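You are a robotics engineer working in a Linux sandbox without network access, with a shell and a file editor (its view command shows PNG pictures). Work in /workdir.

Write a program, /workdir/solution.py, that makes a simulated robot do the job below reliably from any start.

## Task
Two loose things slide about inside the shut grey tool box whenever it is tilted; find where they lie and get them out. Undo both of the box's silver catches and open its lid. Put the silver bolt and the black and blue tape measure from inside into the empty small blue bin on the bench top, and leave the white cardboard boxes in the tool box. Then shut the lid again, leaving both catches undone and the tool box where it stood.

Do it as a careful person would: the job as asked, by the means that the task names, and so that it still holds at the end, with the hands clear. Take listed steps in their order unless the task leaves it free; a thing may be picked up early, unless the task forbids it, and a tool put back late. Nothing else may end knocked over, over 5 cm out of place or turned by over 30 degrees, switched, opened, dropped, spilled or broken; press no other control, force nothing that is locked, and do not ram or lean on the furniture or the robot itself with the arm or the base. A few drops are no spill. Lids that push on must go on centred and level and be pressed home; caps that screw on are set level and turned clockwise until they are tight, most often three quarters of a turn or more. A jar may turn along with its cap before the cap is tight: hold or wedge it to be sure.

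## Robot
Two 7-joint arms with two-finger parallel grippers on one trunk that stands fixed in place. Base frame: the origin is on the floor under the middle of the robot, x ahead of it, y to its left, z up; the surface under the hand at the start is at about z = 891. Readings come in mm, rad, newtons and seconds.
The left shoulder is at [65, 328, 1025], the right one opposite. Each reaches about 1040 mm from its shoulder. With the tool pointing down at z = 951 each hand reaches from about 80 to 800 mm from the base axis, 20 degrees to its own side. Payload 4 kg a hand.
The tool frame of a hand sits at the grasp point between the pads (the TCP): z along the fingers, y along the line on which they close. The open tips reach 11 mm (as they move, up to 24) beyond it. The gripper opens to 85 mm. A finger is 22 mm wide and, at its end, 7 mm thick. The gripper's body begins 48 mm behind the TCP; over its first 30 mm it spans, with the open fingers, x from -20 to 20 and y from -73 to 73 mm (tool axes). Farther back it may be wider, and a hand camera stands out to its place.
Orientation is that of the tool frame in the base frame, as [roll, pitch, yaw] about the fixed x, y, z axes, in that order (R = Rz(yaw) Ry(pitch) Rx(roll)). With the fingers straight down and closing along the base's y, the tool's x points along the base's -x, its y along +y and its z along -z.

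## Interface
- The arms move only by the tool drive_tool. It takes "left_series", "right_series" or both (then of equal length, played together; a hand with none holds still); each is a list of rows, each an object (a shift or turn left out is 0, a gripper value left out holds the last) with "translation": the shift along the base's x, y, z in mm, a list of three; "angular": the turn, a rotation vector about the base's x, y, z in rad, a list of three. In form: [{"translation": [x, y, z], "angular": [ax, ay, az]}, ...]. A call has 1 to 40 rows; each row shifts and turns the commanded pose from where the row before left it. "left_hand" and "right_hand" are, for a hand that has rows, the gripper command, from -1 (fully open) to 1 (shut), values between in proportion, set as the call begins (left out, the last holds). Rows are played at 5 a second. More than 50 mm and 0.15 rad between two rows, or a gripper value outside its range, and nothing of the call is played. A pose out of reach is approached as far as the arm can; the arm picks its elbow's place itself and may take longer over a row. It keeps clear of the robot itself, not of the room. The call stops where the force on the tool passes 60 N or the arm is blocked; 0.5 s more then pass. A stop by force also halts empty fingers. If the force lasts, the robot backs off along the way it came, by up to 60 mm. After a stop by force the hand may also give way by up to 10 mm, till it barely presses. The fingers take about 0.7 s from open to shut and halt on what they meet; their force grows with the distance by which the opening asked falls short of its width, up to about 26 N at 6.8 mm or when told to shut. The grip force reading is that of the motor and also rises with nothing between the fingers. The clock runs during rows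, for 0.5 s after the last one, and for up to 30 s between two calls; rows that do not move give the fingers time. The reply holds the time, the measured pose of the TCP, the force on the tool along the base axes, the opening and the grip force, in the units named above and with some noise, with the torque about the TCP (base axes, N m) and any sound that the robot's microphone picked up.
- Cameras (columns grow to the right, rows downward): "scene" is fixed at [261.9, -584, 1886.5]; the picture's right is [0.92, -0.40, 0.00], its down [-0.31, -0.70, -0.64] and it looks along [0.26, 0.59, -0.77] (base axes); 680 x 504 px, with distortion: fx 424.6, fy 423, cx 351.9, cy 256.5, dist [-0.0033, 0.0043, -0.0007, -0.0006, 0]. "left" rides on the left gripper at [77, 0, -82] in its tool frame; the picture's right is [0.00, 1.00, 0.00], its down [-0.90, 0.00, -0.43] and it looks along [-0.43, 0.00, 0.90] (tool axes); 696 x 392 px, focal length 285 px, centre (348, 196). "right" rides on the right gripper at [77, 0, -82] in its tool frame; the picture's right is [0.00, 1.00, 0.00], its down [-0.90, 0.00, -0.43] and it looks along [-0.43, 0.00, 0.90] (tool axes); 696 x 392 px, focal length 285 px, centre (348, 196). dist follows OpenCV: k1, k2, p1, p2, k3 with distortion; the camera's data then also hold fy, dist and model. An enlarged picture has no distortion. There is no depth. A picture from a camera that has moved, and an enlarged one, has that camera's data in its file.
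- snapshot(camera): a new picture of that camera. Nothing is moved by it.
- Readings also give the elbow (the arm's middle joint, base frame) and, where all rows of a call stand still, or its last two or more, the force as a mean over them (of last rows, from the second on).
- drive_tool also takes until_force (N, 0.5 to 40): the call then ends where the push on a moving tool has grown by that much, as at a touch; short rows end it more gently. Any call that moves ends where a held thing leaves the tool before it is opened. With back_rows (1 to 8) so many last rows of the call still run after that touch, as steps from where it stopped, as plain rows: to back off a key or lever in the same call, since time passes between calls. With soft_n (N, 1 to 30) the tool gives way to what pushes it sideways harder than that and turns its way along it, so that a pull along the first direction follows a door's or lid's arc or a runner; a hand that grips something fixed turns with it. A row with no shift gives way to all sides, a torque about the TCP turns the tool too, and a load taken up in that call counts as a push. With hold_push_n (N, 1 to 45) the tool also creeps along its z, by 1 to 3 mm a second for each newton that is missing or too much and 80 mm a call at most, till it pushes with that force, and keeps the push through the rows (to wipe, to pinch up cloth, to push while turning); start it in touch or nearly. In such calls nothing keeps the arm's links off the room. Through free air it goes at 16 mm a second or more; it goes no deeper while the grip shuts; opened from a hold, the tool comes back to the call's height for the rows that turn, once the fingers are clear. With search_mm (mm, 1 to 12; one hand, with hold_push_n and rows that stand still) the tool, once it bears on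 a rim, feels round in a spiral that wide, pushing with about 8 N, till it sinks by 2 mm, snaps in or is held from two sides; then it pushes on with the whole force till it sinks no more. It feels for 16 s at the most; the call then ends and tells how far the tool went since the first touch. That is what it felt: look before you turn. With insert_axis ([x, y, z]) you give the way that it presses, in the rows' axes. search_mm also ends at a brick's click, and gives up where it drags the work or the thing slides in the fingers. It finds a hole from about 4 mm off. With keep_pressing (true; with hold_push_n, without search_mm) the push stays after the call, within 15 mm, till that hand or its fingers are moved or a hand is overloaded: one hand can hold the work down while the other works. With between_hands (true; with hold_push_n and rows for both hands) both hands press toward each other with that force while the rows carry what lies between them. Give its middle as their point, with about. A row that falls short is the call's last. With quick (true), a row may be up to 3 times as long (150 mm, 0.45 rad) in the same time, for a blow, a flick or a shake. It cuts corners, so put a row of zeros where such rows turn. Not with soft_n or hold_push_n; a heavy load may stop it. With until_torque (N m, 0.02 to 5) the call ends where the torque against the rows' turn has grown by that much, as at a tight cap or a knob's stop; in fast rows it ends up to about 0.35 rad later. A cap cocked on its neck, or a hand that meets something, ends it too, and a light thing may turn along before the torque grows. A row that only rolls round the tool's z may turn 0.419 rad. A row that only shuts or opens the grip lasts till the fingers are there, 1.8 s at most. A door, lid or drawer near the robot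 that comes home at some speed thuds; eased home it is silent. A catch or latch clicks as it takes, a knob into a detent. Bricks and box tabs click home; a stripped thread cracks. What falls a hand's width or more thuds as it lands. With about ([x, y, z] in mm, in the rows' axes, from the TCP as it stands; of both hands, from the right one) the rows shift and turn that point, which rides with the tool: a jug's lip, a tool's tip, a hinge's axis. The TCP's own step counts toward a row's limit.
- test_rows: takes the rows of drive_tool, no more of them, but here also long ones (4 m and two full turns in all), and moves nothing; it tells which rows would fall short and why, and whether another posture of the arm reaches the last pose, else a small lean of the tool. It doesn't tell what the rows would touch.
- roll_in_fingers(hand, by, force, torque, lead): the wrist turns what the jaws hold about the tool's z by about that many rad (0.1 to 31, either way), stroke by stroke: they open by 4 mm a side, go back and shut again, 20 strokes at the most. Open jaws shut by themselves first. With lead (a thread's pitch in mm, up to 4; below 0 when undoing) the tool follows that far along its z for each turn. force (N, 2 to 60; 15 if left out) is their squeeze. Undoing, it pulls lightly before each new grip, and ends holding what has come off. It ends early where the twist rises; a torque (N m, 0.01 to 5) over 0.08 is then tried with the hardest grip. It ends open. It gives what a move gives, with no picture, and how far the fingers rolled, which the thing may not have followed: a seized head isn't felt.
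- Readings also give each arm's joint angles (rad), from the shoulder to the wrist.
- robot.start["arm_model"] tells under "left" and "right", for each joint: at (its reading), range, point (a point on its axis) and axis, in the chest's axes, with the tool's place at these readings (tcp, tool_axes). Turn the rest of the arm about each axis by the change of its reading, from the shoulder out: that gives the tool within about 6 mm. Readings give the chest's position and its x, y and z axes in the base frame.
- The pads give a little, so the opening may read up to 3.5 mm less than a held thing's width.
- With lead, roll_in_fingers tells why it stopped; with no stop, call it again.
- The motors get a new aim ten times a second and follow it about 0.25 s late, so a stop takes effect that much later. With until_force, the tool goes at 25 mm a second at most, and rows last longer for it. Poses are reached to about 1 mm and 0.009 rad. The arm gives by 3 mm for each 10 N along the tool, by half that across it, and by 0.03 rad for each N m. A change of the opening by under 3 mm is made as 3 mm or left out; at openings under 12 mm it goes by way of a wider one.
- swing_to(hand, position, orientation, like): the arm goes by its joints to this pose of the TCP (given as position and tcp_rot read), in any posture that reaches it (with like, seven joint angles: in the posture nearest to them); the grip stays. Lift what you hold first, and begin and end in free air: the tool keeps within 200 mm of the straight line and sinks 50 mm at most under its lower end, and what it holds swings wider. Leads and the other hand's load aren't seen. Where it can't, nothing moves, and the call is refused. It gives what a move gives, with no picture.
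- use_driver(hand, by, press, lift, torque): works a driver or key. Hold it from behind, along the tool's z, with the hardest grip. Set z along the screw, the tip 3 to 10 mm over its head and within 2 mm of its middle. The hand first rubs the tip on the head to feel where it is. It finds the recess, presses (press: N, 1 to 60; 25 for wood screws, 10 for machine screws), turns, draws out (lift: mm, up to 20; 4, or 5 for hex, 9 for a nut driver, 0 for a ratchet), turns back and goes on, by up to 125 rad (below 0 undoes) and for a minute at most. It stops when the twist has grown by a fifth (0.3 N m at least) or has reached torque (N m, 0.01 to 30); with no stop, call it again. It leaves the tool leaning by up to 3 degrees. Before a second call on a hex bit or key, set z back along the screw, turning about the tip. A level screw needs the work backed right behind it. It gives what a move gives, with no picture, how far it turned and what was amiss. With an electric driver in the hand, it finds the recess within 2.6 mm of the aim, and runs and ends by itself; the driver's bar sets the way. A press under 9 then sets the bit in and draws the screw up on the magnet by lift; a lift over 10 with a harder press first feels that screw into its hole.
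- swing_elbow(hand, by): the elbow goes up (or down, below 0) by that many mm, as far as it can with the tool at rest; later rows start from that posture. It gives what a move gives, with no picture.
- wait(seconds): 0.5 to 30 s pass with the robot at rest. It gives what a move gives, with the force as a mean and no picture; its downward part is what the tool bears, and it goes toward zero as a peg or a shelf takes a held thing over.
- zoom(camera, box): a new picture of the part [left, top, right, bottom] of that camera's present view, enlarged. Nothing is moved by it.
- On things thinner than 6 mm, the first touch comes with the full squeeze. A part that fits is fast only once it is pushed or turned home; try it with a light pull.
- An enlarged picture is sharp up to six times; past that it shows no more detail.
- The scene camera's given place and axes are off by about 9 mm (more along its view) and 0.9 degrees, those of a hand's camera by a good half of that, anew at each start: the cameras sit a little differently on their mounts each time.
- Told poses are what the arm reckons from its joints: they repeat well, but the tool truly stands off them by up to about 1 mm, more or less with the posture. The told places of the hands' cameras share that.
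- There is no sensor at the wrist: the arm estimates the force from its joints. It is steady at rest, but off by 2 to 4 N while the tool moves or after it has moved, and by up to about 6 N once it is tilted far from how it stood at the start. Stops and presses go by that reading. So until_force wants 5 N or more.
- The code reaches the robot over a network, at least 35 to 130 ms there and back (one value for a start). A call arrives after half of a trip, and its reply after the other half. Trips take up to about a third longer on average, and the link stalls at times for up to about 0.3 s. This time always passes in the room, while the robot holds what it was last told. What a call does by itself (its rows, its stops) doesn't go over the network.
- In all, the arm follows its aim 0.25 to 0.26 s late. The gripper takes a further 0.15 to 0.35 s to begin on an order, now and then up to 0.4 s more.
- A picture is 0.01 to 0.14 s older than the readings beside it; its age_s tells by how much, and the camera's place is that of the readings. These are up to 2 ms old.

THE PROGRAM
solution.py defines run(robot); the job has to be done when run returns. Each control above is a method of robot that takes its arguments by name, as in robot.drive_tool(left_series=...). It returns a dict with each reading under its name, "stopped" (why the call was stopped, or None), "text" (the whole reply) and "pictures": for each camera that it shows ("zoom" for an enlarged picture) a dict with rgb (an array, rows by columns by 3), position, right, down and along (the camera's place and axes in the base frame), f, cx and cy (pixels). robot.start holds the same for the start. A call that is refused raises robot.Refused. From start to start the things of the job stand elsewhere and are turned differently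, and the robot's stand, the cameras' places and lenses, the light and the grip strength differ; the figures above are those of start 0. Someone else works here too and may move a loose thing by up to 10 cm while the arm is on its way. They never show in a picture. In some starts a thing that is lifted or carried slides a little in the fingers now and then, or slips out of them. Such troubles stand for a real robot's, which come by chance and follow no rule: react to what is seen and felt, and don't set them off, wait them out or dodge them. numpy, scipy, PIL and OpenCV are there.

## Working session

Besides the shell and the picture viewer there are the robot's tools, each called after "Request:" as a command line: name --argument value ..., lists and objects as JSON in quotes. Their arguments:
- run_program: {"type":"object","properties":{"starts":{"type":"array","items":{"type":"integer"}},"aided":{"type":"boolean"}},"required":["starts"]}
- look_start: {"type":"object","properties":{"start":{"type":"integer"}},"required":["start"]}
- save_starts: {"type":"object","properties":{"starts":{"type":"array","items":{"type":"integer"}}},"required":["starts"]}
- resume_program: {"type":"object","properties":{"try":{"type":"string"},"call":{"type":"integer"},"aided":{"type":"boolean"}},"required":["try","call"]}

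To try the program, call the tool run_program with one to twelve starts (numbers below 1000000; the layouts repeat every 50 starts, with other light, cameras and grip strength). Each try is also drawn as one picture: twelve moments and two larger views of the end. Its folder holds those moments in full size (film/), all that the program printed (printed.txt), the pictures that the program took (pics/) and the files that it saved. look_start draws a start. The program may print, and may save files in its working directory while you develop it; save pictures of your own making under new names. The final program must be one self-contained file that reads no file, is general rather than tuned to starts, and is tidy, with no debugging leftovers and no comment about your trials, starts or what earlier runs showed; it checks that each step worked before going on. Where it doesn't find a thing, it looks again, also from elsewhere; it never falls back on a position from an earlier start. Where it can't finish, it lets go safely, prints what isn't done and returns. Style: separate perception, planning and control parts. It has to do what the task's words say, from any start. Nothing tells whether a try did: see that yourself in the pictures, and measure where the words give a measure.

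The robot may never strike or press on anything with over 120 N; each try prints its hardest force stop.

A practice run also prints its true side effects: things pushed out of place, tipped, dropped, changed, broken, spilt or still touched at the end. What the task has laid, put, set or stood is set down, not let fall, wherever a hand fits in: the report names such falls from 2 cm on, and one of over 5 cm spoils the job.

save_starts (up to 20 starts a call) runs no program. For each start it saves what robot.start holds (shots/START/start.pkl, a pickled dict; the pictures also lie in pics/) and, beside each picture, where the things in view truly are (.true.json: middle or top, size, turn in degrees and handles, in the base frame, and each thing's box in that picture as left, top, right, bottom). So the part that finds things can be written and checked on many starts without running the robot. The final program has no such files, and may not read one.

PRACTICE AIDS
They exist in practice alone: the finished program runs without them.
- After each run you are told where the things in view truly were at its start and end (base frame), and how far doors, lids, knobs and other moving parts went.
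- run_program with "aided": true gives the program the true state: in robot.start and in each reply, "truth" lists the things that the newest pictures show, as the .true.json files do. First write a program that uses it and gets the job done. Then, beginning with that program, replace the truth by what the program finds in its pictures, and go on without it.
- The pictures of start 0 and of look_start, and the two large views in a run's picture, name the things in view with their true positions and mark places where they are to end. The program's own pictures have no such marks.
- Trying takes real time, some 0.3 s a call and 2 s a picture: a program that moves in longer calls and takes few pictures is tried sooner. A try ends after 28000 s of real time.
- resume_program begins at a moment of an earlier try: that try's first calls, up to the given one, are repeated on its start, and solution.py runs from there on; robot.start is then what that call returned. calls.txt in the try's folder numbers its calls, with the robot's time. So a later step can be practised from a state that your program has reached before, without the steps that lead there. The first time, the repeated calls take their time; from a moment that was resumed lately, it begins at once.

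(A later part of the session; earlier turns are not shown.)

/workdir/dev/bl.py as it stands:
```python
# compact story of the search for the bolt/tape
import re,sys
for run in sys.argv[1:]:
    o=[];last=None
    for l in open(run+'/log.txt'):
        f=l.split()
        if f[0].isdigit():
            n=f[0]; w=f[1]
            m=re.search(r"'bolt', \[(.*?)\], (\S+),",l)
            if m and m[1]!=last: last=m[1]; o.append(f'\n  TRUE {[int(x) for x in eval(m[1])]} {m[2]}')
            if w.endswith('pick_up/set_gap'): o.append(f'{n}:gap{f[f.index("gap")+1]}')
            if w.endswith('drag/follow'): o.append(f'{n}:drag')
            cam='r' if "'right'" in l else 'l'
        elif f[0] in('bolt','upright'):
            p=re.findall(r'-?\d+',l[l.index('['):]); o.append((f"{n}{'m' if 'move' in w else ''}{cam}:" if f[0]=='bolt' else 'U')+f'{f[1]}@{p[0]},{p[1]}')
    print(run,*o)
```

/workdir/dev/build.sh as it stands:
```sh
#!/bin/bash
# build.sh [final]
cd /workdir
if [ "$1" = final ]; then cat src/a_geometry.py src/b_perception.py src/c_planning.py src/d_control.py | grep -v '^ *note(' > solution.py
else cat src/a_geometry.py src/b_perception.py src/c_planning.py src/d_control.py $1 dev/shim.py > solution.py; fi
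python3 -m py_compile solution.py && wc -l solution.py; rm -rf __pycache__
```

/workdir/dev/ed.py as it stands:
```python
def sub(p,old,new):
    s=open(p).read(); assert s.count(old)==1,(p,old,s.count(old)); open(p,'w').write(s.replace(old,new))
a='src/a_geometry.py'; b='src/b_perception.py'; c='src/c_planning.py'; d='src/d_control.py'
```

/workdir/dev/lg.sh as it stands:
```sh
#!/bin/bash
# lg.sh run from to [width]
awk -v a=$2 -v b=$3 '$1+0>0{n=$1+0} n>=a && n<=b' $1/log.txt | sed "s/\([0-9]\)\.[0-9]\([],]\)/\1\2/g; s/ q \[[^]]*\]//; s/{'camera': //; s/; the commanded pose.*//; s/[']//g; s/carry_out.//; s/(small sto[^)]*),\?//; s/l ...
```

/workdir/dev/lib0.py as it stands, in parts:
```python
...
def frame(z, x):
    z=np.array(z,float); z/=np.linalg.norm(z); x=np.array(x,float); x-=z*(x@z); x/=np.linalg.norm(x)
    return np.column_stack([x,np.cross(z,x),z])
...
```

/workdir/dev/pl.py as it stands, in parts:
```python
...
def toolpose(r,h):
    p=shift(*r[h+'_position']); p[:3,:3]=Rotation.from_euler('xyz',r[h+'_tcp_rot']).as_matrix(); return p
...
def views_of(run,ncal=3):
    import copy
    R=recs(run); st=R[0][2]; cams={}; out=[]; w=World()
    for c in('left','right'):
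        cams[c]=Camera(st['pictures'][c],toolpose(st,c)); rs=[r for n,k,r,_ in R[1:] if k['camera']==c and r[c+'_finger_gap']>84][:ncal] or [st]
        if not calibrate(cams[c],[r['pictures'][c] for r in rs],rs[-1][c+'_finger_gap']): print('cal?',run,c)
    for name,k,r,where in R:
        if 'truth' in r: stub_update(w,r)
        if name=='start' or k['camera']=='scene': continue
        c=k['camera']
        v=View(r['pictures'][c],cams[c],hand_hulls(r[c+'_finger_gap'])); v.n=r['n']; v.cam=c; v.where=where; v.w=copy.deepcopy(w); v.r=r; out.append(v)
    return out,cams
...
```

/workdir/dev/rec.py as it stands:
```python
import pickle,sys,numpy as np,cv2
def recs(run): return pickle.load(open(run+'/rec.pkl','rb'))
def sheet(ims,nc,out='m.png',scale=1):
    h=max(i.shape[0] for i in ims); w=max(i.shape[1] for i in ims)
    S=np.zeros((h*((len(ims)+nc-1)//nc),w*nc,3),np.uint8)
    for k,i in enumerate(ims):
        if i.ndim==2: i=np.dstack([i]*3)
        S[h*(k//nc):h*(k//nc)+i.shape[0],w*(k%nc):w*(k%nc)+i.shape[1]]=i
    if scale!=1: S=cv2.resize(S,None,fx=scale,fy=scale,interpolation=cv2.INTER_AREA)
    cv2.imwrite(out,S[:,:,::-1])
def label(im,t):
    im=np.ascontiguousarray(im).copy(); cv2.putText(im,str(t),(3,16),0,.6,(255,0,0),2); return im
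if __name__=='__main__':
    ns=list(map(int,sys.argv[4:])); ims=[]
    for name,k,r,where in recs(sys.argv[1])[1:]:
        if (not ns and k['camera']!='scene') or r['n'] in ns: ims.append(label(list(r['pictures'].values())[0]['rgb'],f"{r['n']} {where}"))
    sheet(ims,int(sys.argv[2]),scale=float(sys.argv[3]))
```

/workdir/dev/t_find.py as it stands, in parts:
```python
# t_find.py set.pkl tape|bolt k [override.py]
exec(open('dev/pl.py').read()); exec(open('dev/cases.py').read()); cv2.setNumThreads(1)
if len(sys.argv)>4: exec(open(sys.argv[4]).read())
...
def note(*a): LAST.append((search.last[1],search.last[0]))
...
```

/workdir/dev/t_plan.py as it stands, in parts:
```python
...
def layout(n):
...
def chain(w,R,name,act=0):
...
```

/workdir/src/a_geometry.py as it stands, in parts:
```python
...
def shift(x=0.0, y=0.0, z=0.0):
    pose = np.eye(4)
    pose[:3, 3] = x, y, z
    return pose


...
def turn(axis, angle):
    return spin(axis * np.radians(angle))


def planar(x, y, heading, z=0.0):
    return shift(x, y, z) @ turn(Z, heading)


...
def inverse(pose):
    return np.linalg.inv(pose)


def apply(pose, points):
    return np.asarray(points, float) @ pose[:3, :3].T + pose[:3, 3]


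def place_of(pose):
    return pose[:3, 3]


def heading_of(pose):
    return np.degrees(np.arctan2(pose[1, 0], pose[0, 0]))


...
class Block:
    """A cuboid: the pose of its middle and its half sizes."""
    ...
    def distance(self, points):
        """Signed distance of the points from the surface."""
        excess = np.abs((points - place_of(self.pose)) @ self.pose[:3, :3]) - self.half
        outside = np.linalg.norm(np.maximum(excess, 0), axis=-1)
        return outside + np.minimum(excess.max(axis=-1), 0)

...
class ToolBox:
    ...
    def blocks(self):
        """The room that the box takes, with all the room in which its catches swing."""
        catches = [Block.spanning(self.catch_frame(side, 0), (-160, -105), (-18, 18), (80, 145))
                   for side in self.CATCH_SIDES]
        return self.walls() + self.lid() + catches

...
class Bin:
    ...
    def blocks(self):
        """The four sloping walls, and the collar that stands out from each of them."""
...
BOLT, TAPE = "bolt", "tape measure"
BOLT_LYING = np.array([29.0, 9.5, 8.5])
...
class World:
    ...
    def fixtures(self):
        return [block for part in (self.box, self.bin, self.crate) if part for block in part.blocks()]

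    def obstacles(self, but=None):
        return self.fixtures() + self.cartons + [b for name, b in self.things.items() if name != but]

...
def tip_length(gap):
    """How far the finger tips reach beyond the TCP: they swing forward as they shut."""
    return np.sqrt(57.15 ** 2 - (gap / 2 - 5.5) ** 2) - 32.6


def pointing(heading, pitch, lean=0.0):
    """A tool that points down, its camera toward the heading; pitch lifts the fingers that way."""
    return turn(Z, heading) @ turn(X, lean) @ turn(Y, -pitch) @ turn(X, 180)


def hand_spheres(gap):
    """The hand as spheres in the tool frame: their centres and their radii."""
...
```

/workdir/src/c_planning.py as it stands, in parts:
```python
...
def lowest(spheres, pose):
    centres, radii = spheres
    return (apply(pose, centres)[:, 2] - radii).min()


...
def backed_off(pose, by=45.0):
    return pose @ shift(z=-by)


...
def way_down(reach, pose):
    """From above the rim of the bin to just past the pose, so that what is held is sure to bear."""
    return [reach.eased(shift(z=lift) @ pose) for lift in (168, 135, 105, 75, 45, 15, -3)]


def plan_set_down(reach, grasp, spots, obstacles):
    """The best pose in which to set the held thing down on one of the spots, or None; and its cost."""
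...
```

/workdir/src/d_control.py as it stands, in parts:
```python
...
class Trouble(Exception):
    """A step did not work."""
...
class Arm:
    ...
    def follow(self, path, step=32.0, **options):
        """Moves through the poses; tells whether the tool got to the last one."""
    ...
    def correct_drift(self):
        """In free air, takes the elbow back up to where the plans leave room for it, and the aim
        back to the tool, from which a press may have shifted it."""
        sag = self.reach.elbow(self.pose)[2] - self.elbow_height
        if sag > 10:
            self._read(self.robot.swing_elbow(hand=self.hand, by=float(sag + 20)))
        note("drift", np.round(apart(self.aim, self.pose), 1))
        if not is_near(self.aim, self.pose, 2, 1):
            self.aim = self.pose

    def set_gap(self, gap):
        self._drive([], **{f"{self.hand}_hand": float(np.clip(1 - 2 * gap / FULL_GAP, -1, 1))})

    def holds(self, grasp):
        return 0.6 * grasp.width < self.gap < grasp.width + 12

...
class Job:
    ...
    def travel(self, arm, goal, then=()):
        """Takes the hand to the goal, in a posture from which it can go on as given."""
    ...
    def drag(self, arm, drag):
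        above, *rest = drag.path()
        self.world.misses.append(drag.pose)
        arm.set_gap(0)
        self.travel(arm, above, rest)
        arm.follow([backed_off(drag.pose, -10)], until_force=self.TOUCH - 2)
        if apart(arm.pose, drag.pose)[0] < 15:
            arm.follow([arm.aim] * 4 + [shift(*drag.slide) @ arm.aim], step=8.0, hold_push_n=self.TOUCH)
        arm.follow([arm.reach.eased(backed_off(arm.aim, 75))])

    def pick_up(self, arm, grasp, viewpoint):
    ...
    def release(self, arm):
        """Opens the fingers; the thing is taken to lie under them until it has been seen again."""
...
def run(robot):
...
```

Request:
run_program --starts '[666,667,668,669,671,672,673,674,675,676,678,679]' --aided true

```text
start 666: the program ran to its end; ended at 296 s after 148 calls; force stops 0; side effects: none; picture: runs/031_start666/film.png
truly, at the start (base frame, mm): left tool box catch middle [534.0, 360.0, 1009.0], turned to 0.0 degrees (shut 0.0, open 80.0); right tool box catch middle [534.0, 140.0, 1009.0], turned to 0.0 degrees (shut 0.0, open 80.0); tool box lid middle [648.0, 250.0, 1057.0], turned to -0.0 degrees (shut 0.0, open 105.0); small storage bin middle [449.0, -365.0, 966.0], turned -168.0 degrees; tool box middle [653.0, 250.0, 954.0], turned -90.0 degrees
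truly, at the end (base frame, mm): left tool box catch middle [519.0, 362.0, 979.0], turned to 80.0 degrees (shut 0.0, open 80.0); right tool box catch middle [518.0, 142.0, 979.0], turned to 80.0 degrees (shut 0.0, open 80.0); tool box lid middle [647.0, 251.0, 1057.0], turned to -0.0 degrees (shut 0.0, open 105.0); small storage bin middle [449.0, -365.0, 966.0], turned -168.0 degrees; tape measure middle [467.0, -437.0, 928.0], turned -78.0 degrees
truly, parts that move: left tool box catch turns from 0 (shut) to 80 (open) degrees: 0 at the start, 0 to 80 on the way, 80 at the end; right tool box catch turns from 0 (shut) to 80 (open) degrees: 0 at the start, 0 to 80 on the way, 80 at the end; tool box lid turns from 0 (shut) to 105 (open) degrees: -0 at the start, -0 to 105 on the way, -0 at the end
All steps are done. The tool box stands 1 mm and 0 degrees from where it stood.

start 667: the program ran to its end; ended at 278 s after 140 calls; force stops 0; side effects: none; picture: runs/031_start667/film.png
truly, at the start (base frame, mm): left tool box catch middle [434.0, 310.0, 1009.0], turned to 0.0 degrees (shut 0.0, open 80.0); right tool box catch middle [434.0, 90.0, 1009.0], turned to 0.0 degrees (shut 0.0, open 80.0); tool box lid middle [548.0, 200.0, 1057.0], turned to -0.0 degrees (shut 0.0, open 105.0); small storage bin middle [350.0, -217.0, 966.0], turned 166.0 degrees; tool box middle [553.0, 200.0, 954.0], turned -90.0 degrees
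truly, at the end (base frame, mm): left tool box catch middle [420.0, 312.0, 979.0], turned to 80.0 degrees (shut 0.0, open 80.0); right tool box catch middle [420.0, 92.0, 979.0], turned to 80.0 degrees (shut 0.0, open 80.0); tool box lid middle [548.0, 201.0, 1057.0], turned to -0.0 degrees (shut 0.0, open 105.0); bolt middle [360.0, -174.0, 904.0], turned -105.0 degrees; small storage bin middle [350.0, -217.0, 966.0], turned 166.0 degrees; tape measure middle [339.0, -260.0, 928.0], turned 56.0 degrees
truly, parts that move: left tool box catch turns from 0 (shut) to 80 (open) degrees: 0 at the start, 0 to 80 on the way, 80 at the end; right tool box catch turns from 0 (shut) to 80 (open) degrees: 0 at the start, 0 to 80 on the way, 80 at the end; tool box lid turns from 0 (shut) to 105 (open) degrees: -0 at the start, -0 to 105 on the way, -0 at the end
All steps are done. The tool box stands 2 mm and 0 degrees from where it stood.

start 668: the program ran to its end; ended at 264 s after 138 calls; force stops 0; side effects: none; picture: runs/031_start668/film.png
truly, at the start (base frame, mm): left tool box catch middle [484.0, 310.0, 1009.0], turned to 0.0 degrees (shut 0.0, open 80.0); right tool box catch middle [484.0, 90.0, 1009.0], turned to 0.0 degrees (shut 0.0, open 80.0); tool box lid middle [598.0, 200.0, 1057.0], turned to -0.0 degrees (shut 0.0, open 105.0); small storage bin middle [416.0, -224.0, 966.0], turned 174.0 degrees; tool box middle [603.0, 200.0, 954.0], turned -90.0 degrees
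truly, at the end (base frame, mm): left tool box catch middle [469.0, 310.0, 979.0], turned to 80.0 degrees (shut 0.0, open 80.0); right tool box catch middle [469.0, 90.0, 979.0], turned to 80.0 degrees (shut 0.0, open 80.0); tool box lid middle [598.0, 200.0, 1057.0], turned to -0.0 degrees (shut 0.0, open 105.0); bolt middle [414.0, -253.0, 904.0], turned -97.0 degrees; small storage bin middle [416.0, -224.0, 966.0], turned 174.0 degrees; tape measure middle [421.0, -164.0, 928.0], turned -95.0 degrees
truly, parts that move: left tool box catch turns from 0 (shut) to 80 (open) degrees: 0 at the start, 0 to 80 on the way, 80 at the end; right tool box catch turns from 0 (shut) to 80 (open) degrees: 0 at the start, 0 to 80 on the way, 80 at the end; tool box lid turns from 0 (shut) to 105 (open) degrees: -0 at the start, -0 to 105 on the way, -0 at the end
All steps are done. The tool box stands 1 mm and 0 degrees from where it stood.

start 669: the program ran to its end; ended at 394 s after 182 calls; force stops 0; side effects: none; picture: runs/031_start669/film.png
truly, at the start (base frame, mm): left tool box catch middle [484.0, 260.0, 1009.0], turned to 0.0 degrees (shut 0.0, open 80.0); right tool box catch middle [484.0, 40.0, 1009.0], turned to 0.0 degrees (shut 0.0, open 80.0); tool box lid middle [598.0, 150.0, 1057.0], turned to -0.0 degrees (shut 0.0, open 105.0); small storage bin middle [414.0, -353.0, 966.0], turned 7.0 degrees; tool box middle [603.0, 150.0, 954.0], turned -90.0 degrees
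truly, at the end (base frame, mm): left tool box catch middle [469.0, 261.0, 979.0], turned to 80.0 degrees (shut 0.0, open 80.0); right tool box catch middle [469.0, 41.0, 979.0], turned to 80.0 degrees (shut 0.0, open 80.0); tool box lid middle [598.0, 150.0, 1057.0], turned to -0.0 degrees (shut 0.0, open 105.0); bolt middle [413.0, -337.0, 904.0], turned -85.0 degrees; small storage bin middle [414.0, -353.0, 966.0], turned 7.0 degrees; tape measure middle [424.0, -432.0, 928.0], turned 97.0 degrees
truly, parts that move: left tool box catch turns from 0 (shut) to 80 (open) degrees: 0 at the start, 0 to 80 on the way, 80 at the end; right tool box catch turns from 0 (shut) to 80 (open) degrees: 0 at the start, 0 to 80 on the way, 80 at the end; tool box lid turns from 0 (shut) to 105 (open) degrees: -0 at the start, -0 to 105 on the way, -0 at the end
While trying to put the bolt into the bin: the bolt slipped out of the fingers.
While trying to put the tape measure into the bin: the tape measure slipped out of the fingers.
All steps are done. The tool box stands 2 mm and 0 degrees from where it stood.

start 671: the program ran to its end; ended at 267 s after 139 calls; force stops 0; side effects: none; picture: runs/031_start671/film.png
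truly, at the start (base frame, mm): left tool box catch middle [484.0, 260.0, 1009.0], turned to 0.0 degrees (shut 0.0, open 80.0); right tool box catch middle [484.0, 40.0, 1009.0], turned to 0.0 degrees (shut 0.0, open 80.0); tool box lid middle [598.0, 150.0, 1057.0], turned to -0.0 degrees (shut 0.0, open 105.0); small storage bin middle [422.0, -304.0, 966.0], turned 10.0 degrees; tool box middle [603.0, 150.0, 954.0], turned -90.0 degrees
truly, at the end (base frame, mm): left tool box catch middle [469.0, 261.0, 979.0], turned to 80.0 degrees (shut 0.0, open 80.0); right tool box catch middle [468.0, 41.0, 979.0], turned to 80.0 degrees (shut 0.0, open 80.0); tool box lid middle [597.0, 151.0, 1057.0], turned to -0.0 degrees (shut 0.0, open 105.0); bolt middle [419.0, -276.0, 904.0], turned -81.0 degrees; small storage bin middle [422.0, -304.0, 966.0], turned 10.0 degrees; tape measure middle [432.0, -353.0, 928.0], turned -79.0 degrees
truly, parts that move: left tool box catch turns from 0 (shut) to 80 (open) degrees: 0 at the start, 0 to 80 on the way, 80 at the end; right tool box catch turns from 0 (shut) to 80 (open) degrees: 0 at the start, 0 to 80 on the way, 80 at the end; tool box lid turns from 0 (shut) to 105 (open) degrees: -0 at the start, -0 to 105 on the way, -0 at the end
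All steps are done. The tool box stands 1 mm and 0 degrees from where it stood.

start 672: the program ran to its end; ended at 334 s after 157 calls; force stops 0; side effects: none; picture: runs/031_start672/film.png
truly, at the start (base frame, mm): left tool box catch middle [534.0, 310.0, 1009.0], turned to 0.0 degrees (shut 0.0, open 80.0); right tool box catch middle [534.0, 90.0, 1009.0], turned to 0.0 degrees (shut 0.0, open 80.0); tool box lid middle [648.0, 200.0, 1057.0], turned to -0.0 degrees (shut 0.0, open 105.0); small storage bin middle [461.0, -380.0, 966.0], turned 180.0 degrees; tool box middle [653.0, 200.0, 954.0], turned -90.0 degrees
truly, at the end (base frame, mm): left tool box catch middle [516.0, 308.0, 979.0], turned to 80.0 degrees (shut 0.0, open 80.0); right tool box catch middle [518.0, 88.0, 979.0], turned to 80.0 degrees (shut 0.0, open 80.0); tool box lid middle [645.0, 199.0, 1057.0], turned to -0.0 degrees (shut 0.0, open 105.0); bolt middle [462.0, -382.0, 904.0], turned -90.0 degrees; small storage bin middle [461.0, -380.0, 966.0], turned 180.0 degrees; tape measure middle [463.0, -305.0, 928.0], turned -91.0 degrees
truly, parts that move: left tool box catch turns from 0 (shut) to 80 (open) degrees: 0 at the start, 0 to 80 on the way, 80 at the end; right tool box catch turns from 0 (shut) to 80 (open) degrees: 0 at the start, 0 to 80 on the way, 80 at the end; tool box lid turns from 0 (shut) to 105 (open) degrees: -0 at the start, -0 to 105 on the way, -0 at the end
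All steps are done. The tool box stands 3 mm and 1 degrees from where it stood.

start 673: the program ran to its end; ended at 310 s after 146 calls; force stops 0; side effects: none; picture: runs/031_start673/film.png
truly, at the start (base frame, mm): left tool box catch middle [484.0, 310.0, 1009.0], turned to 0.0 degrees (shut 0.0, open 80.0); right tool box catch middle [484.0, 90.0, 1009.0], turned to 0.0 degrees (shut 0.0, open 80.0); tool box lid middle [598.0, 200.0, 1057.0], turned to -0.0 degrees (shut 0.0, open 105.0); small storage bin middle [404.0, -330.0, 966.0], turned -179.0 degrees; tool box middle [603.0, 200.0, 954.0], turned -90.0 degrees
truly, at the end (base frame, mm): left tool box catch middle [469.0, 310.0, 979.0], turned to 80.0 degrees (shut 0.0, open 80.0); right tool box catch middle [469.0, 90.0, 979.0], turned to 80.0 degrees (shut 0.0, open 80.0); tool box lid middle [598.0, 200.0, 1057.0], turned to -0.0 degrees (shut 0.0, open 105.0); bolt middle [405.0, -301.0, 904.0], turned -92.0 degrees; small storage bin middle [404.0, -330.0, 966.0], turned -179.0 degrees; tape measure middle [406.0, -389.0, 928.0], turned 90.0 degrees
truly, parts that move: left tool box catch turns from 0 (shut) to 80 (open) degrees: 0 at the start, 0 to 80 on the way, 80 at the end; right tool box catch turns from 0 (shut) to 80 (open) degrees: 0 at the start, 0 to 80 on the way, 80 at the end; tool box lid turns from 0 (shut) to 105 (open) degrees: -0 at the start, -0 to 105 on the way, -0 at the end
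All steps are done. The tool box stands 1 mm and 0 degrees from where it stood.

start 674: the program ran to its end; ended at 254 s after 138 calls; force stops 0; side effects: none; picture: runs/031_start674/film.png
truly, at the start (base frame, mm): left tool box catch middle [434.0, 360.0, 1009.0], turned to 0.0 degrees (shut 0.0, open 80.0); right tool box catch middle [434.0, 140.0, 1009.0], turned to 0.0 degrees (shut 0.0, open 80.0); tool box lid middle [548.0, 250.0, 1057.0], turned to -0.0 degrees (shut 0.0, open 105.0); small storage bin middle [360.0, -144.0, 966.0], turned -162.0 degrees; tool box middle [553.0, 250.0, 954.0], turned -90.0 degrees
truly, at the end (base frame, mm): left tool box catch middle [420.0, 359.0, 979.0], turned to 79.8 degrees (shut 0.0, open 80.0); right tool box catch middle [420.0, 139.0, 980.0], turned to 77.9 degrees (shut 0.0, open 80.0); tool box lid middle [549.0, 249.0, 1057.0], turned to -0.0 degrees (shut 0.0, open 105.0); bolt middle [343.0, -100.0, 904.0], turned -73.0 degrees; small storage bin middle [360.0, -144.0, 966.0], turned -162.0 degrees; tape measure middle [370.0, -176.0, 928.0], turned -71.0 degrees
truly, parts that move: left tool box catch turns from 0 (shut) to 80 (open) degrees: 0 at the start, 0 to 79.8 on the way, 79.8 at the end; right tool box catch turns from 0 (shut) to 80 (open) degrees: 0 at the start, 0 to 77.9 on the way, 77.9 at the end; tool box lid turns from 0 (shut) to 105 (open) degrees: -0 at the start, -0 to 105 on the way, -0 at the end
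All steps are done. The tool box stands 2 mm and 0 degrees from where it stood.

start 675: the program ran to its end; ended at 263 s after 139 calls; force stops 0; side effects: none; picture: runs/031_start675/film.png
truly, at the start (base frame, mm): left tool box catch middle [484.0, 310.0, 1009.0], turned to 0.0 degrees (shut 0.0, open 80.0); right tool box catch middle [484.0, 90.0, 1009.0], turned to 0.0 degrees (shut 0.0, open 80.0); tool box lid middle [598.0, 200.0, 1057.0], turned to -0.0 degrees (shut 0.0, open 105.0); small storage bin middle [430.0, -245.0, 966.0], turned -8.0 degrees; tool box middle [603.0, 200.0, 954.0], turned -90.0 degrees
truly, at the end (base frame, mm): left tool box catch middle [469.0, 311.0, 979.0], turned to 80.0 degrees (shut 0.0, open 80.0); right tool box catch middle [468.0, 91.0, 979.0], turned to 80.0 degrees (shut 0.0, open 80.0); tool box lid middle [597.0, 201.0, 1057.0], turned to -0.0 degrees (shut 0.0, open 105.0); bolt middle [435.0, -202.0, 904.0], turned -99.0 degrees; small storage bin middle [430.0, -245.0, 966.0], turned -8.0 degrees; tape measure middle [426.0, -293.0, 928.0], turned -97.0 degrees
truly, parts that move: left tool box catch turns from 0 (shut) to 80 (open) degrees: 0 at the start, 0 to 80 on the way, 80 at the end; right tool box catch turns from 0 (shut) to 80 (open) degrees: 0 at the start, 0 to 80 on the way, 80 at the end; tool box lid turns from 0 (shut) to 105 (open) degrees: -0 at the start, -0 to 105 on the way, -0 at the end
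All steps are done. The tool box stands 3 mm and 0 degrees from where it stood.

start 676: the program ran to its end; ended at 299 s after 154 calls; force stops 0; side effects: none; picture: runs/031_start676/film.png
truly, at the start (base frame, mm): left tool box catch middle [484.0, 310.0, 1009.0], turned to 0.0 degrees (shut 0.0, open 80.0); right tool box catch middle [484.0, 90.0, 1009.0], turned to 0.0 degrees (shut 0.0, open 80.0); tool box lid middle [598.0, 200.0, 1057.0], turned to -0.0 degrees (shut 0.0, open 105.0); small storage bin middle [412.0, -294.0, 966.0], turned 7.0 degrees; tool box middle [603.0, 200.0, 954.0], turned -90.0 degrees
truly, at the end (base frame, mm): left tool box catch middle [469.0, 310.0, 979.0], turned to 80.0 degrees (shut 0.0, open 80.0); right tool box catch middle [469.0, 90.0, 979.0], turned to 80.0 degrees (shut 0.0, open 80.0); tool box lid middle [598.0, 200.0, 1057.0], turned to -0.0 degrees (shut 0.0, open 105.0); bolt middle [404.0, -247.0, 902.0], turned -87.0 degrees; small storage bin middle [412.0, -294.0, 966.0], turned 7.0 degrees; tape measure middle [416.0, -327.0, 928.0], turned -83.0 degrees
truly, parts that move: left tool box catch turns from 0 (shut) to 80 (open) degrees: 0 at the start, 0 to 80 on the way, 80 at the end; right tool box catch turns from 0 (shut) to 80 (open) degrees: 0 at the start, 0 to 80 on the way, 80 at the end; tool box lid turns from 0 (shut) to 105 (open) degrees: -0 at the start, -0 to 105 on the way, -0 at the end
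While trying to put the bolt into the bin: the bolt slipped out of the fingers.
All steps are done. The tool box stands 1 mm and 0 degrees from where it stood.

start 678: the program ran to its end; ended at 259 s after 139 calls; force stops 0; side effects: none; picture: runs/031_start678/film.png
truly, at the start (base frame, mm): left tool box catch middle [434.0, 260.0, 1009.0], turned to 0.0 degrees (shut 0.0, open 80.0); right tool box catch middle [434.0, 40.0, 1009.0], turned to 0.0 degrees (shut 0.0, open 80.0); tool box lid middle [548.0, 150.0, 1057.0], turned to -0.0 degrees (shut 0.0, open 105.0); small storage bin middle [352.0, -337.0, 966.0], turned -163.0 degrees; tool box middle [553.0, 150.0, 954.0], turned -90.0 degrees
truly, at the end (base frame, mm): left tool box catch middle [419.0, 261.0, 979.0], turned to 80.0 degrees (shut 0.0, open 80.0); right tool box catch middle [419.0, 41.0, 979.0], turned to 80.0 degrees (shut 0.0, open 80.0); tool box lid middle [547.0, 150.0, 1057.0], turned to -0.0 degrees (shut 0.0, open 105.0); bolt middle [342.0, -306.0, 904.0], turned -74.0 degrees; small storage bin middle [352.0, -337.0, 966.0], turned -163.0 degrees; tape measure middle [366.0, -385.0, 928.0], turned -73.0 degrees
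truly, parts that move: left tool box catch turns from 0 (shut) to 80 (open) degrees: 0 at the start, 0 to 80 on the way, 80 at the end; right tool box catch turns from 0 (shut) to 80 (open) degrees: 0 at the start, 0 to 80 on the way, 80 at the end; tool box lid turns from 0 (shut) to 105 (open) degrees: -0 at the start, -0 to 105 on the way, -0 at the end
All steps are done. The tool box stands 4 mm and 0 degrees from where it stood.

start 679: the program ran to its end; ended at 550 s after 230 calls; force stops 0; side effects: none; picture: runs/031_start679/film.png
truly, at the start (base frame, mm): left tool box catch middle [534.0, 310.0, 1009.0], turned to 0.0 degrees (shut 0.0, open 80.0); right tool box catch middle [534.0, 90.0, 1009.0], turned to 0.0 degrees (shut 0.0, open 80.0); tool box lid middle [648.0, 200.0, 1057.0], turned to -0.0 degrees (shut 0.0, open 105.0); small storage bin middle [474.0, -432.0, 966.0], turned -175.0 degrees; tool box middle [653.0, 200.0, 954.0], turned -90.0 degrees
truly, at the end (base frame, mm): left tool box catch middle [519.0, 310.0, 979.0], turned to 80.0 degrees (shut 0.0, open 80.0); right tool box catch middle [519.0, 90.0, 979.0], turned to 80.0 degrees (shut 0.0, open 80.0); tool box lid middle [826.0, 200.0, 1110.0], turned to 105.0 degrees (shut 0.0, open 105.0); bolt middle [651.0, -284.0, 900.0], turned -85.0 degrees; small storage bin middle [474.0, -432.0, 966.0], turned -175.0 degrees; tape measure middle [476.0, -478.0, 928.0], turned 115.0 degrees
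truly, parts that move: left tool box catch turns from 0 (shut) to 80 (open) degrees: 0 at the start, 0 to 80 on the way, 80 at the end; right tool box catch turns from 0 (shut) to 80 (open) degrees: 0 at the start, 0 to 80 on the way, 80 at the end; tool box lid turns from 0 (shut) to 105 (open) degrees: -0 at the start, -0 to 105 on the way, 105 at the end
While trying to put the bolt into the bin: the bolt slipped out of the fingers.
While trying to put the bolt into the bin: no hand can get at the bolt.
While trying to put the bolt into the bin: no hand can get at the bolt.
While trying to put the bolt into the bin: no hand can get at the bolt.
While trying to put the bolt into the bin: no hand can get at the bolt.
Stopped: no hand can get at the bolt. Not done: put the bolt into the bin; shut the lid; see that the left catch is still undone; see that the right catch is still undone.
```

```bash
cd /workdir && export OMP_NUM_THREADS=1 OPENBLAS_NUM_THREADS=1 && python3 dev/falls.py 031; python3 dev/bl.py runs/031_start679 | cut -c1-300; cat runs/031*/log.txt | grep '^drift' | tr -d '[]' | awk '{print $2}' | sort -n | awk '{a[NR]=$1} END{print NR,a[int(NR/2)],a[int(NR*.95)],a[NR-3],a[NR]}'; cat runs/031*/log.txt | grep '^drift' | tr -d '[]' | awk '{print $3}' | sort -n | tail -2; python3 dev/sum.py 031
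```

```text
b N 031:679 [-123,-364,238] [0,-483,9] 171 
b N 031:669 [0,-24,165] [3,-41,13] 17 
b N 031:676 [-23,-36,238] [-6,-46,11] 20 
t N 031:669 [0,15,140] [1,34,37] 19 
runs/031_start679 
  TRUE [650, 150, 904] -90.0 63l:0.92@650,149 68ml:1.34@649,152 69:gap42.0 73ml:0.86@650,146 75:gap9.7 
  TRUE [531, -142, 900] -46.0 91r:1.05@528,-141 95mr:1.26@530,-143 96:gap42.4 101mr:1.07@529,-140 103:gap9.7 
  TRUE [650, -283, 900] -82.0 114r:0.28@643,-259 118r:0.29@346,-200 122r:0.2@549,-199 125r:1.1@650,-286 128r:1.04@651,-283 132mr:1.01@651,-288 137:drag 138:drag 139:drag 
  TRUE [651, -284, 900] -85.0 146r:1.04@652,-286 150mr:1.0@651,-286 157r:0.96@650,-286 161mr:1.08@650,-286 175:gap64.0 181:gap31.9 202r:1.02@649,-286 206mr:0.91@650,-287 213ml:0.85@652,-284 224r:1.1@649,-287 228mr:0.96@651,-285
296 1. 2.1 2.2 2.8
0.7
0.7
031_start666 Fmax 7 elb 0 bin moved 0 [14, 74] l9.6/0.4 l31.9/0.3
031_start667 Fmax 7 elb 0 bin moved 0 [44, 44] l9.5/0.1 l32.0/0.4
031_start668 Fmax 8 elb 0 bin moved 0 [29, 60] l9.7/0.2 l32.0/0.4
031_start669 Fmax 6 elb 0 bin moved 0 [16, 80] l9.6/0.3 l9.6/0.3 r31.9/-0.3 r31.9/0.5
031_start671 Fmax 9 elb 0 bin moved 0 [28, 50] l9.5/0.2 l32.0/-0.1
031_start672 Fmax 6 elb 0 bin moved 0 [2, 75] l9.8/1.6 r32.0/0.9
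031_start673 Fmax 9 elb 0 bin moved 0 [29, 59] l9.6/0.1 r31.9/0.7
031_start674 Fmax 6 elb 0 bin moved 0 [47, 34] l9.5/0.2 l31.9/0.0
031_start675 Fmax 7 elb 0 bin moved 0 [43, 48] l9.6/0.3 l32.0/0.4
031_start676 Fmax 7 elb 0 bin moved 0 [48, 33] l9.8/-0.6 l10.1/0.2 l32.0/0.2
031_start678 Fmax 7 elb 0 bin moved 0 [33, 50] l9.6/-0.5 l31.9/0.3
031_start679 Fmax 39 elb 0 bin moved 0 [231, 46] l9.7/0.2 r9.7/0.1 106:['heard: thud', 'stopped in row 8 (right hand): the held thing left the tool; the commande r31.9/2.1
```

```bash
cd /workdir && ls runs/031_start679/film | tail -4; python3 - <<'EOF'
import cv2,glob
f=sorted(glob.glob('/workdir/runs/031_start679/film/*.png'))
im=cv2.imread('/workdir/runs/031_start679/film.png'); print(im.shape)
h=im.shape[0]; cv2.imwrite('/workdir/m.png',im[int(h*0.56):])
EOF
```

```text
08_309s.png
09_368s.png
10_458s.png
11_550s.png
(1000, 1280, 3)
```

View /workdir/m.png

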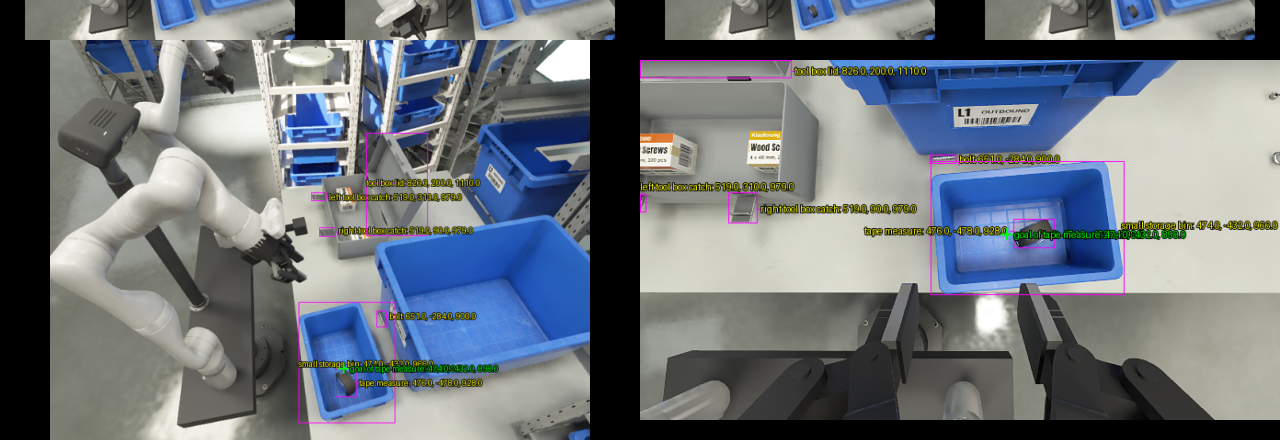

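```bash
cd /workdir && export OMP_NUM_THREADS=1 OPENBLAS_NUM_THREADS=1 && dev/lg.sh runs/031_start679 76 140 200 | grep -v "^track\|^bolt\|^upright\|PIC\|^drift" | grep -v "look_from\|unwind"; grep survey runs/031_start679/log.txt | grep -v "^[0-9]"; grep -E "^13[6-9] " runs/031_start679/log.txt | grep -o "q \[[^]]*\]"; grep -B8 "pick_up/set_gap.*gap 9.8" runs/031_start672/log.txt | cut -c1-130; cat dev/stub.py | head -40
```

```text
76 move/pick_up/follow l t 147.2 [473, 149, 1128] F [-0, -0, -0] gap 9.7 23.2 
78 move/set_down/hover/TRAVEL l t 150.3 [530, -141, 1132] F [-0, 0, 0] gap 9.7 22.6 
79 move/set_down/hover/TRAVEL l t 153.0 [530, -141, 1085] F [0, -1, 0] gap 9.7 22.8 
80 move/set_down/follow l t 160.6 [530, -141, 916] F [1, 0, 3] gap 9.7 22.7 
81 move/set_down/release/set_gap l t 162.0 [530, -141, 914] F [0, -0, 0] gap 26.4 0.0 
96 move/pick_up/set_gap r t 198.7 [489, -151, 1085] F [-0, -0, 1] gap 42.4 0.1 
98 move/pick_up/TRAVEL r t 206.4 [531, -145, 1127] F [0, -0, 0] gap 42.4 0.0 
99 move/pick_up/travel/correct_drift r t 208.9 [531, -145, 1127] F [0, -2, 0] gap 42.4 0.0 [right hand out of reach, approached as far as the arm can: row 1]
100 move/pick_up/TRAVEL r t 215.1 [532, -145, 991] F [-1, -1, 0] gap 42.4 0.0 
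102 move/pick_up/follow r t 219.2 [532, -145, 916] F [0, 1, 2] gap 42.4 0.1 
103 move/pick_up/set_gap r t 220.8 [532, -145, 916] F [0, 1, 2] gap 9.7 22.8 
104 move/pick_up/follow r t 222.2 [531, -145, 992] F [-1, -0, -1] gap 9.7 22.3 
106 move/set_down/hover/TRAVEL r t 224.6 [527, -163, 1128] F [0, 0, 1] gap 0.0 17.8 [heard: thud, stopped in row 8 (right hand): the held thing left the tool
107 let_go/release/set_gap r t 225.9 [527, -163, 1128] F [0, 0, 1] gap 26.0 0.1 
133 move/drag/set_gap r t 278.3 [536, -311, 1106] F [-1, -1, 1] gap 0.0 18.4 
135 move/drag/TRAVEL r t 282.2 [582, -220, 1126] F [-0, -1, 2] gap 0.0 18.6 
136 move/drag/TRAVEL r t 289.1 [580, -220, 973] F [0, -1, 2] gap 0.0 19.2 
137 move/drag/follow r t 293.1 [630, -247, 925] F [-0, -2, 2] gap 0.0 18.3 ["stopped in row 3 (right hand): the force on the tool changed by as much as was asked
138 move/drag/follow r t 298.1 [605, -167, 913] F [4, -18, 34] gap 0.0 18.5 
139 move/drag/follow r t 299.4 [546, -123, 938] F [1, -0, 2] gap 0.0 18.0 
survey ToolBox 0.9 [650. 194. 891.] -1
survey Bin 0.98 [ 470. -433.  891.] 5
survey Crate 0.7 [ 919. -376.  891.] -88
q [0.43, 0.44, -0.23, 1.96, 1.33, 0.87, 0.29]
q [0.37, 0.57, -0.16, 1.92, 1.5, 0.76, 0.19]
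q [0.57, 0.67, -0.19, 1.85, 1.43, 0.96, 0.07]
q [0.65, 0.58, -0.27, 1.87, 1.28, 1.04, 0.14]
bolt 1.21 [652. 155. 895.]
69 carry_out/move/pick_up/set_gap l t 129.9 [646.8, 206.2, 1084.5] F [0.0, 0.2, 0.5] gap 42.5 0.0 q [-0.03, 0.72, -0.32, 0.73, -0.
71 carry_out/move/pick_up/travel/follow l t 131.6 [651.2, 179.0, 1126.1] F [-0.1, -1.2, 0.3] gap 42.5 0.1 q [-0.02, 0.77, -0.35, 0
drift [1.  0.5]
72 carry_out/move/pick_up/travel/follow l t 137.8 [650.4, 178.8, 993.2] F [0.3, -1.1, 0.5] gap 42.5 0.1 q [-0.08, 0.76, -0.37, 1.0
73 carry_out/move/pick_up/look/picture {'camera': 'left'} [('bolt', [650.0, 151.0, 904.0], -90.0, 0), ('small sto', [461.0, -380.0
bolt 1.09 [652. 155. 895.]
74 carry_out/move/pick_up/follow l t 141.9 [651.4, 153.7, 922.6] F [0.3, -1.6, -0.8] gap 42.5 0.1 q [-0.05, 0.82, -0.36, 1.13, -0.
75 carry_out/move/pick_up/set_gap l t 143.9 [653.2, 153.7, 924.2] F [1.8, -0.4, 2.3] gap 9.8 25.9 q [-0.05, 0.81, -0.36, 1.13, -0.

class Mount: pass
class View:
    def __init__(s,*a): pass
def stub_update(w,rep):
    T={t['name']:t for t in rep['truth']}
    if 'tool box lid' in T:
        l=T['tool box lid']; h=np.degrees(np.arctan2(-l['axis'][0],l['axis'][1]))
        f=planar(*l['pivot'][:2],h,891)@shift(-107)
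        if w.box is None: w.box=ToolBox(f)
        w.box.frame=f; w.box.lid_angle=l['now']
    if 'small storage bin' in T:
        n=T['small storage bin']; w.bin=Bin(planar(*n['centre'][:2],n['yaw'],891))
    c=[Block(planar(*t['centre'][:2],t['yaw']+90,t['centre'][2]),CARTON_HALF) for k,t in T.items() if k.startswith('box of')]
    if len(c)==2: w.cartons=c
    if BOLT in T: t=T[BOLT]; w.things[BOLT]=Block(planar(*t['centre'][:2],t['yaw']+180,w.ground(t['centre'])+8.5),BOLT_LYING)
    if TAPE in T:
        t=T[TAPE]; hf=TAPE_UPRIGHT if np.ptp(t['foot_top_z'])>50 else TAPE_FLAT
        w.things[TAPE]=Block(planar(*t['centre'][:2],t['yaw']+180,t['foot_top_z'][0]+hf[2]),hf)
    if w.box and not w.crate: w.crate=Crate(w.box.frame@planar(290,-560,90))
```

```bash
cd /workdir && export OMP_NUM_THREADS=1 OPENBLAS_NUM_THREADS=1 && cat > dev/inhand.py <<'EOF'
exec(open('dev/pl.py').read())
from multiprocessing import Pool
def one(run):
    o=[]
    try: R=recs(run)
    except Exception: return o
    for name,k,r,where in R[1:]:
        if 'set_down' not in where or 'truth' not in r: continue
        h=k['camera']; gap=r[h+'_finger_gap']; T=toolpose(r,h); nm=BOLT if gap<25 else TAPE
        t=[t for t in r['truth'] if t['name']==nm]
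        if not t or t[0]['centre'][2]<1000: continue
        o.append((nm[0],round(t[0]['foot_top_z'][0]-lowest(hand_spheres(gap),T)),run[5:].replace('_start',':')))
    return o
with Pool(2) as p: A=sorted(set(sum(p.map(one,sorted(glob.glob('runs/01[5-9]*')+glob.glob('runs/0[23]*'))),[])))
for n in 'bt':
    B=[a for a in A if a[0]==n]; print(n,len(B),np.percentile([a[1] for a in B],[0,5,25,50,100]),*[f'{a[2]}={a[1]}' for a in B[:14]])
EOF
python3 dev/inhand.py
```

```text
b 110 [-41.   -16.65 -11.    -8.     0.  ] 026:547=-41 018:210=-28 021:329=-25 027:626=-22 029:658=-18 030:670=-18 018:211=-15 023:539=-15 027:626=-15 029:653=-14 027:601=-13 028:636=-13 029:636=-13 029:650=-13
t 120 [-68.   -35.35 -26.   -21.    -8.  ] 022:415=-68 022:415=-67 022:415=-65 027:613=-49 023:541=-45 027:613=-42 019:312=-35 027:616=-34 015:51=-32 023:541=-31 029:651=-31 031:666=-31 028:677=-30 016:161=-29
```

```bash
cd /workdir && export OMP_NUM_THREADS=1 OPENBLAS_NUM_THREADS=1 && sed -i 's/if not is_near(self.aim, self.pose, 2, 1):/if not is_near(self.aim, self.pose, 3, 1):/' src/d_control.py && cat > dev/t_land.py <<'EOF'
__name__='x'
exec(open('dev/t_plan.py').read())
__name__='__main__'
def landing(seed):
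    rng=np.random.default_rng(seed); n=int(rng.integers(50)); w,R=layout(n); half=BOLT_LYING
    a=apply(w.box.frame,(-177,-50,0)); b=place_of(w.bin.frame)
    while True:
        p=a+(b-a)*rng.uniform()
        if min(k.distance(p+9*Z) for k in w.bin.blocks())>30 and not w.bin.holds(p): break
    d=apply(turn(Z,rng.uniform(0,360)),X); L=rng.gamma(3,32); h=rng.uniform(0,180)
    def blk(p,h): return Block(planar(*p[:2],heading_of(w.box.frame)+h,891+half[2]),half)
    def free(p,h): return min(k.distance(apply(blk(p,h).pose,np.outer((-22,-10,0,10,22),X))).min() for k in w.fixtures())>8.5
    for _ in range(int(L/3)):
        for dd,dh in itertools.product((0,40,-40,70,-70),(0,6,-6)):
            q=p+3*np.cos(np.radians(dd))*apply(turn(Z,dd),d)
            if free(q,h+dh): p,h=q,h+dh; break
    w.things[BOLT]=blk(p,h); return n,w,R,apply(inverse(w.box.frame),p),apply(inverse(w.box.frame),b),h
def trial(seed):
    n,w,R,q,b,h=landing(seed)
    if q[0]<-292: return seed,n,'floor'
    out,ok,_=chain(w,R,BOLT)
    return seed,n,'ok' if ok and 'drag' not in str(out) else 'drag' if ok else 'FAIL','%d,%d,%d'%(*q[:2],h%180),'bin%d,%d'%tuple((q-b)[:2]),out[0]
if len(sys.argv)>1:
    from multiprocessing import Pool
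    cv2.setNumThreads(1)
    with Pool(2) as p: res=p.map(trial,range(int(sys.argv[1])) if len(sys.argv)==2 else map(int,sys.argv[1:]),1)
    print(Counter(r[2] for r in res))
    for r in sorted(res,key=lambda r:r[2]):
        if r[2] in('drag','FAIL'): print(*r)
EOF
time timeout 570 python3 dev/t_land.py 160
```

```text
Counter({'ok': 130, 'drag': 18, 'floor': 8, 'FAIL': 4})
42 4 FAIL -80,-289,169 bin96,120 NONE
54 15 FAIL -6,-209,177 bin195,309 NONE
64 25 FAIL -63,-210,3 bin106,234 NONE
106 27 FAIL -114,-57,88 bin71,477 NONE
0 42 drag -114,-135,92 bin37,352 R drag t40 [-69. -58.]
1 23 drag -113,-150,88 bin82,379 R drag t40 [-78. -45.]
14 7 drag -225,-306,2 bin-37,136 R drag t48 [31. 85.]
15 46 drag -114,-138,87 bin61,260 R drag t40 [-89. -16.]
18 44 drag -114,-50,91 bin83,371 R drag t31 [-69.  58.]
26 43 drag -115,-87,92 bin89,440 L drag t40 [-32.  38.]
45 46 drag -161,-261,170 bin14,137 R drag t54 [-45.  78.]
56 18 drag -113,-56,90 bin70,367 R drag t36 [-58.  69.]
71 47 drag -114,-84,88 bin51,286 R drag t40 [-45.  78.]
74 9 drag -192,-278,172 bin-11,140 L drag t41 [-16.  89.]
91 36 drag -139,-207,160 bin33,168 R drag t48 [-38.  32.]
104 35 drag -117,-85,96 bin57,406 L drag t31 [-58.  69.]
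112 9 drag -114,51,89 bin66,470 R drag t31 [-89. -16.]
126 15 drag -114,-83,93 bin87,435 R drag t40 [-69.  58.]
136 49 drag -114,37,91 bin85,576 R drag t36 [-69. -58.]
140 31 drag -190,-374,178 bin9,137 R drag t48 [31. 85.]
151 36 drag -185,-234,170 bin-12,141 R drag t48 [-43.  25.]
152 34 drag -115,-143,94 bin84,391 R drag t40 [-69. -58.]
real	5m1.582s
user	9m53.692s
sys	0m0.450s
```

```bash
cd /workdir && cat > /tmp/e.py <<'EOF'
exec(open('dev/ed.py').read())
sub(d,'''            arm.follow([arm.aim] * 4 + [shift(*drag.slide) @ arm.aim], step=8.0, hold_push_n=self.TOUCH)
''','''            arm.follow([arm.aim] * 4 + [shift(*drag.slide) @ arm.aim], step=8.0,
                       hold_push_n=self.TOUCH, insert_axis=[0, 0, -1])
''')
EOF
python3 /tmp/e.py; cat > dev/x_push.py <<'EOF'


# ---------------- development only: lays the bolt down and pushes it against a wall ----------------
_plain_set_down = Job.set_down
_state = {}
def _put(self, arm, to_bin):
    if _state or arm.grasp.name != BOLT: return _plain_set_down(self, arm, to_bin)
    _state[0] = 1; w = self.world
    rng = np.random.default_rng(int(np.sum(self.robot.start['pictures']['left']['rgb'])))
    far = apply(inverse(w.box.frame), place_of(w.bin.frame))[1] < -470
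    if not far:
        F = w.box.frame @ shift(-105, rng.choice([-50, -20, -165, -160]), 0)
    else:
        F = w.bin.frame @ turn(Z, -90 if w.bin.frame[1, 1] > 0 else 90) @ shift(-130)
    g = arm.grasp; ob = w.obstacles(but=BOLT)
    goal, _ = plan_set_down(arm.reach, g, [(F @ planar(-x, 0, h), x / 10) for x in (80, 100, 120) for h in (90, -90)], ob)
    if goal is None: return _plain_set_down(self, arm, to_bin)
    way = way_down(arm.reach, goal); self.travel(arm, way[0], way[1:]); arm.follow(way[1:], until_force=8); self.release(arm)
    x = apply(inverse(F), place_of(w.things[BOLT].pose))[0]
    arm.follow([way[0]]); arm.set_gap(0)
    P = lambda x, z: F @ shift(x, 0, z) @ pointing(90 if far else -90, 0, 40 if far else -40) @ shift(z=-tip_length(0))
    Q = lambda x, z: F @ shift(x, 0, z) @ pointing(0, 45) @ shift(z=-tip_length(0))
    self.travel(arm, Q(x - 25, 40)); arm.follow([Q(x - 25, 10)], until_force=8); arm.follow([Q(-10, 10)], until_force=6)
    arm.follow([backed_off(arm.aim, 80)])
    note('INJECT', 'bolt', 0, 0, place_of(F).round())
    raise Trouble('injected push of the bolt')
Job.set_down = _put
_steps = Job.steps
Job.steps = lambda self: [replace(s, can_wait=False) for s in _steps(self)[:5]]
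EOF
dev/build.sh dev/x_push.py
```

```text
1993 solution.py
```

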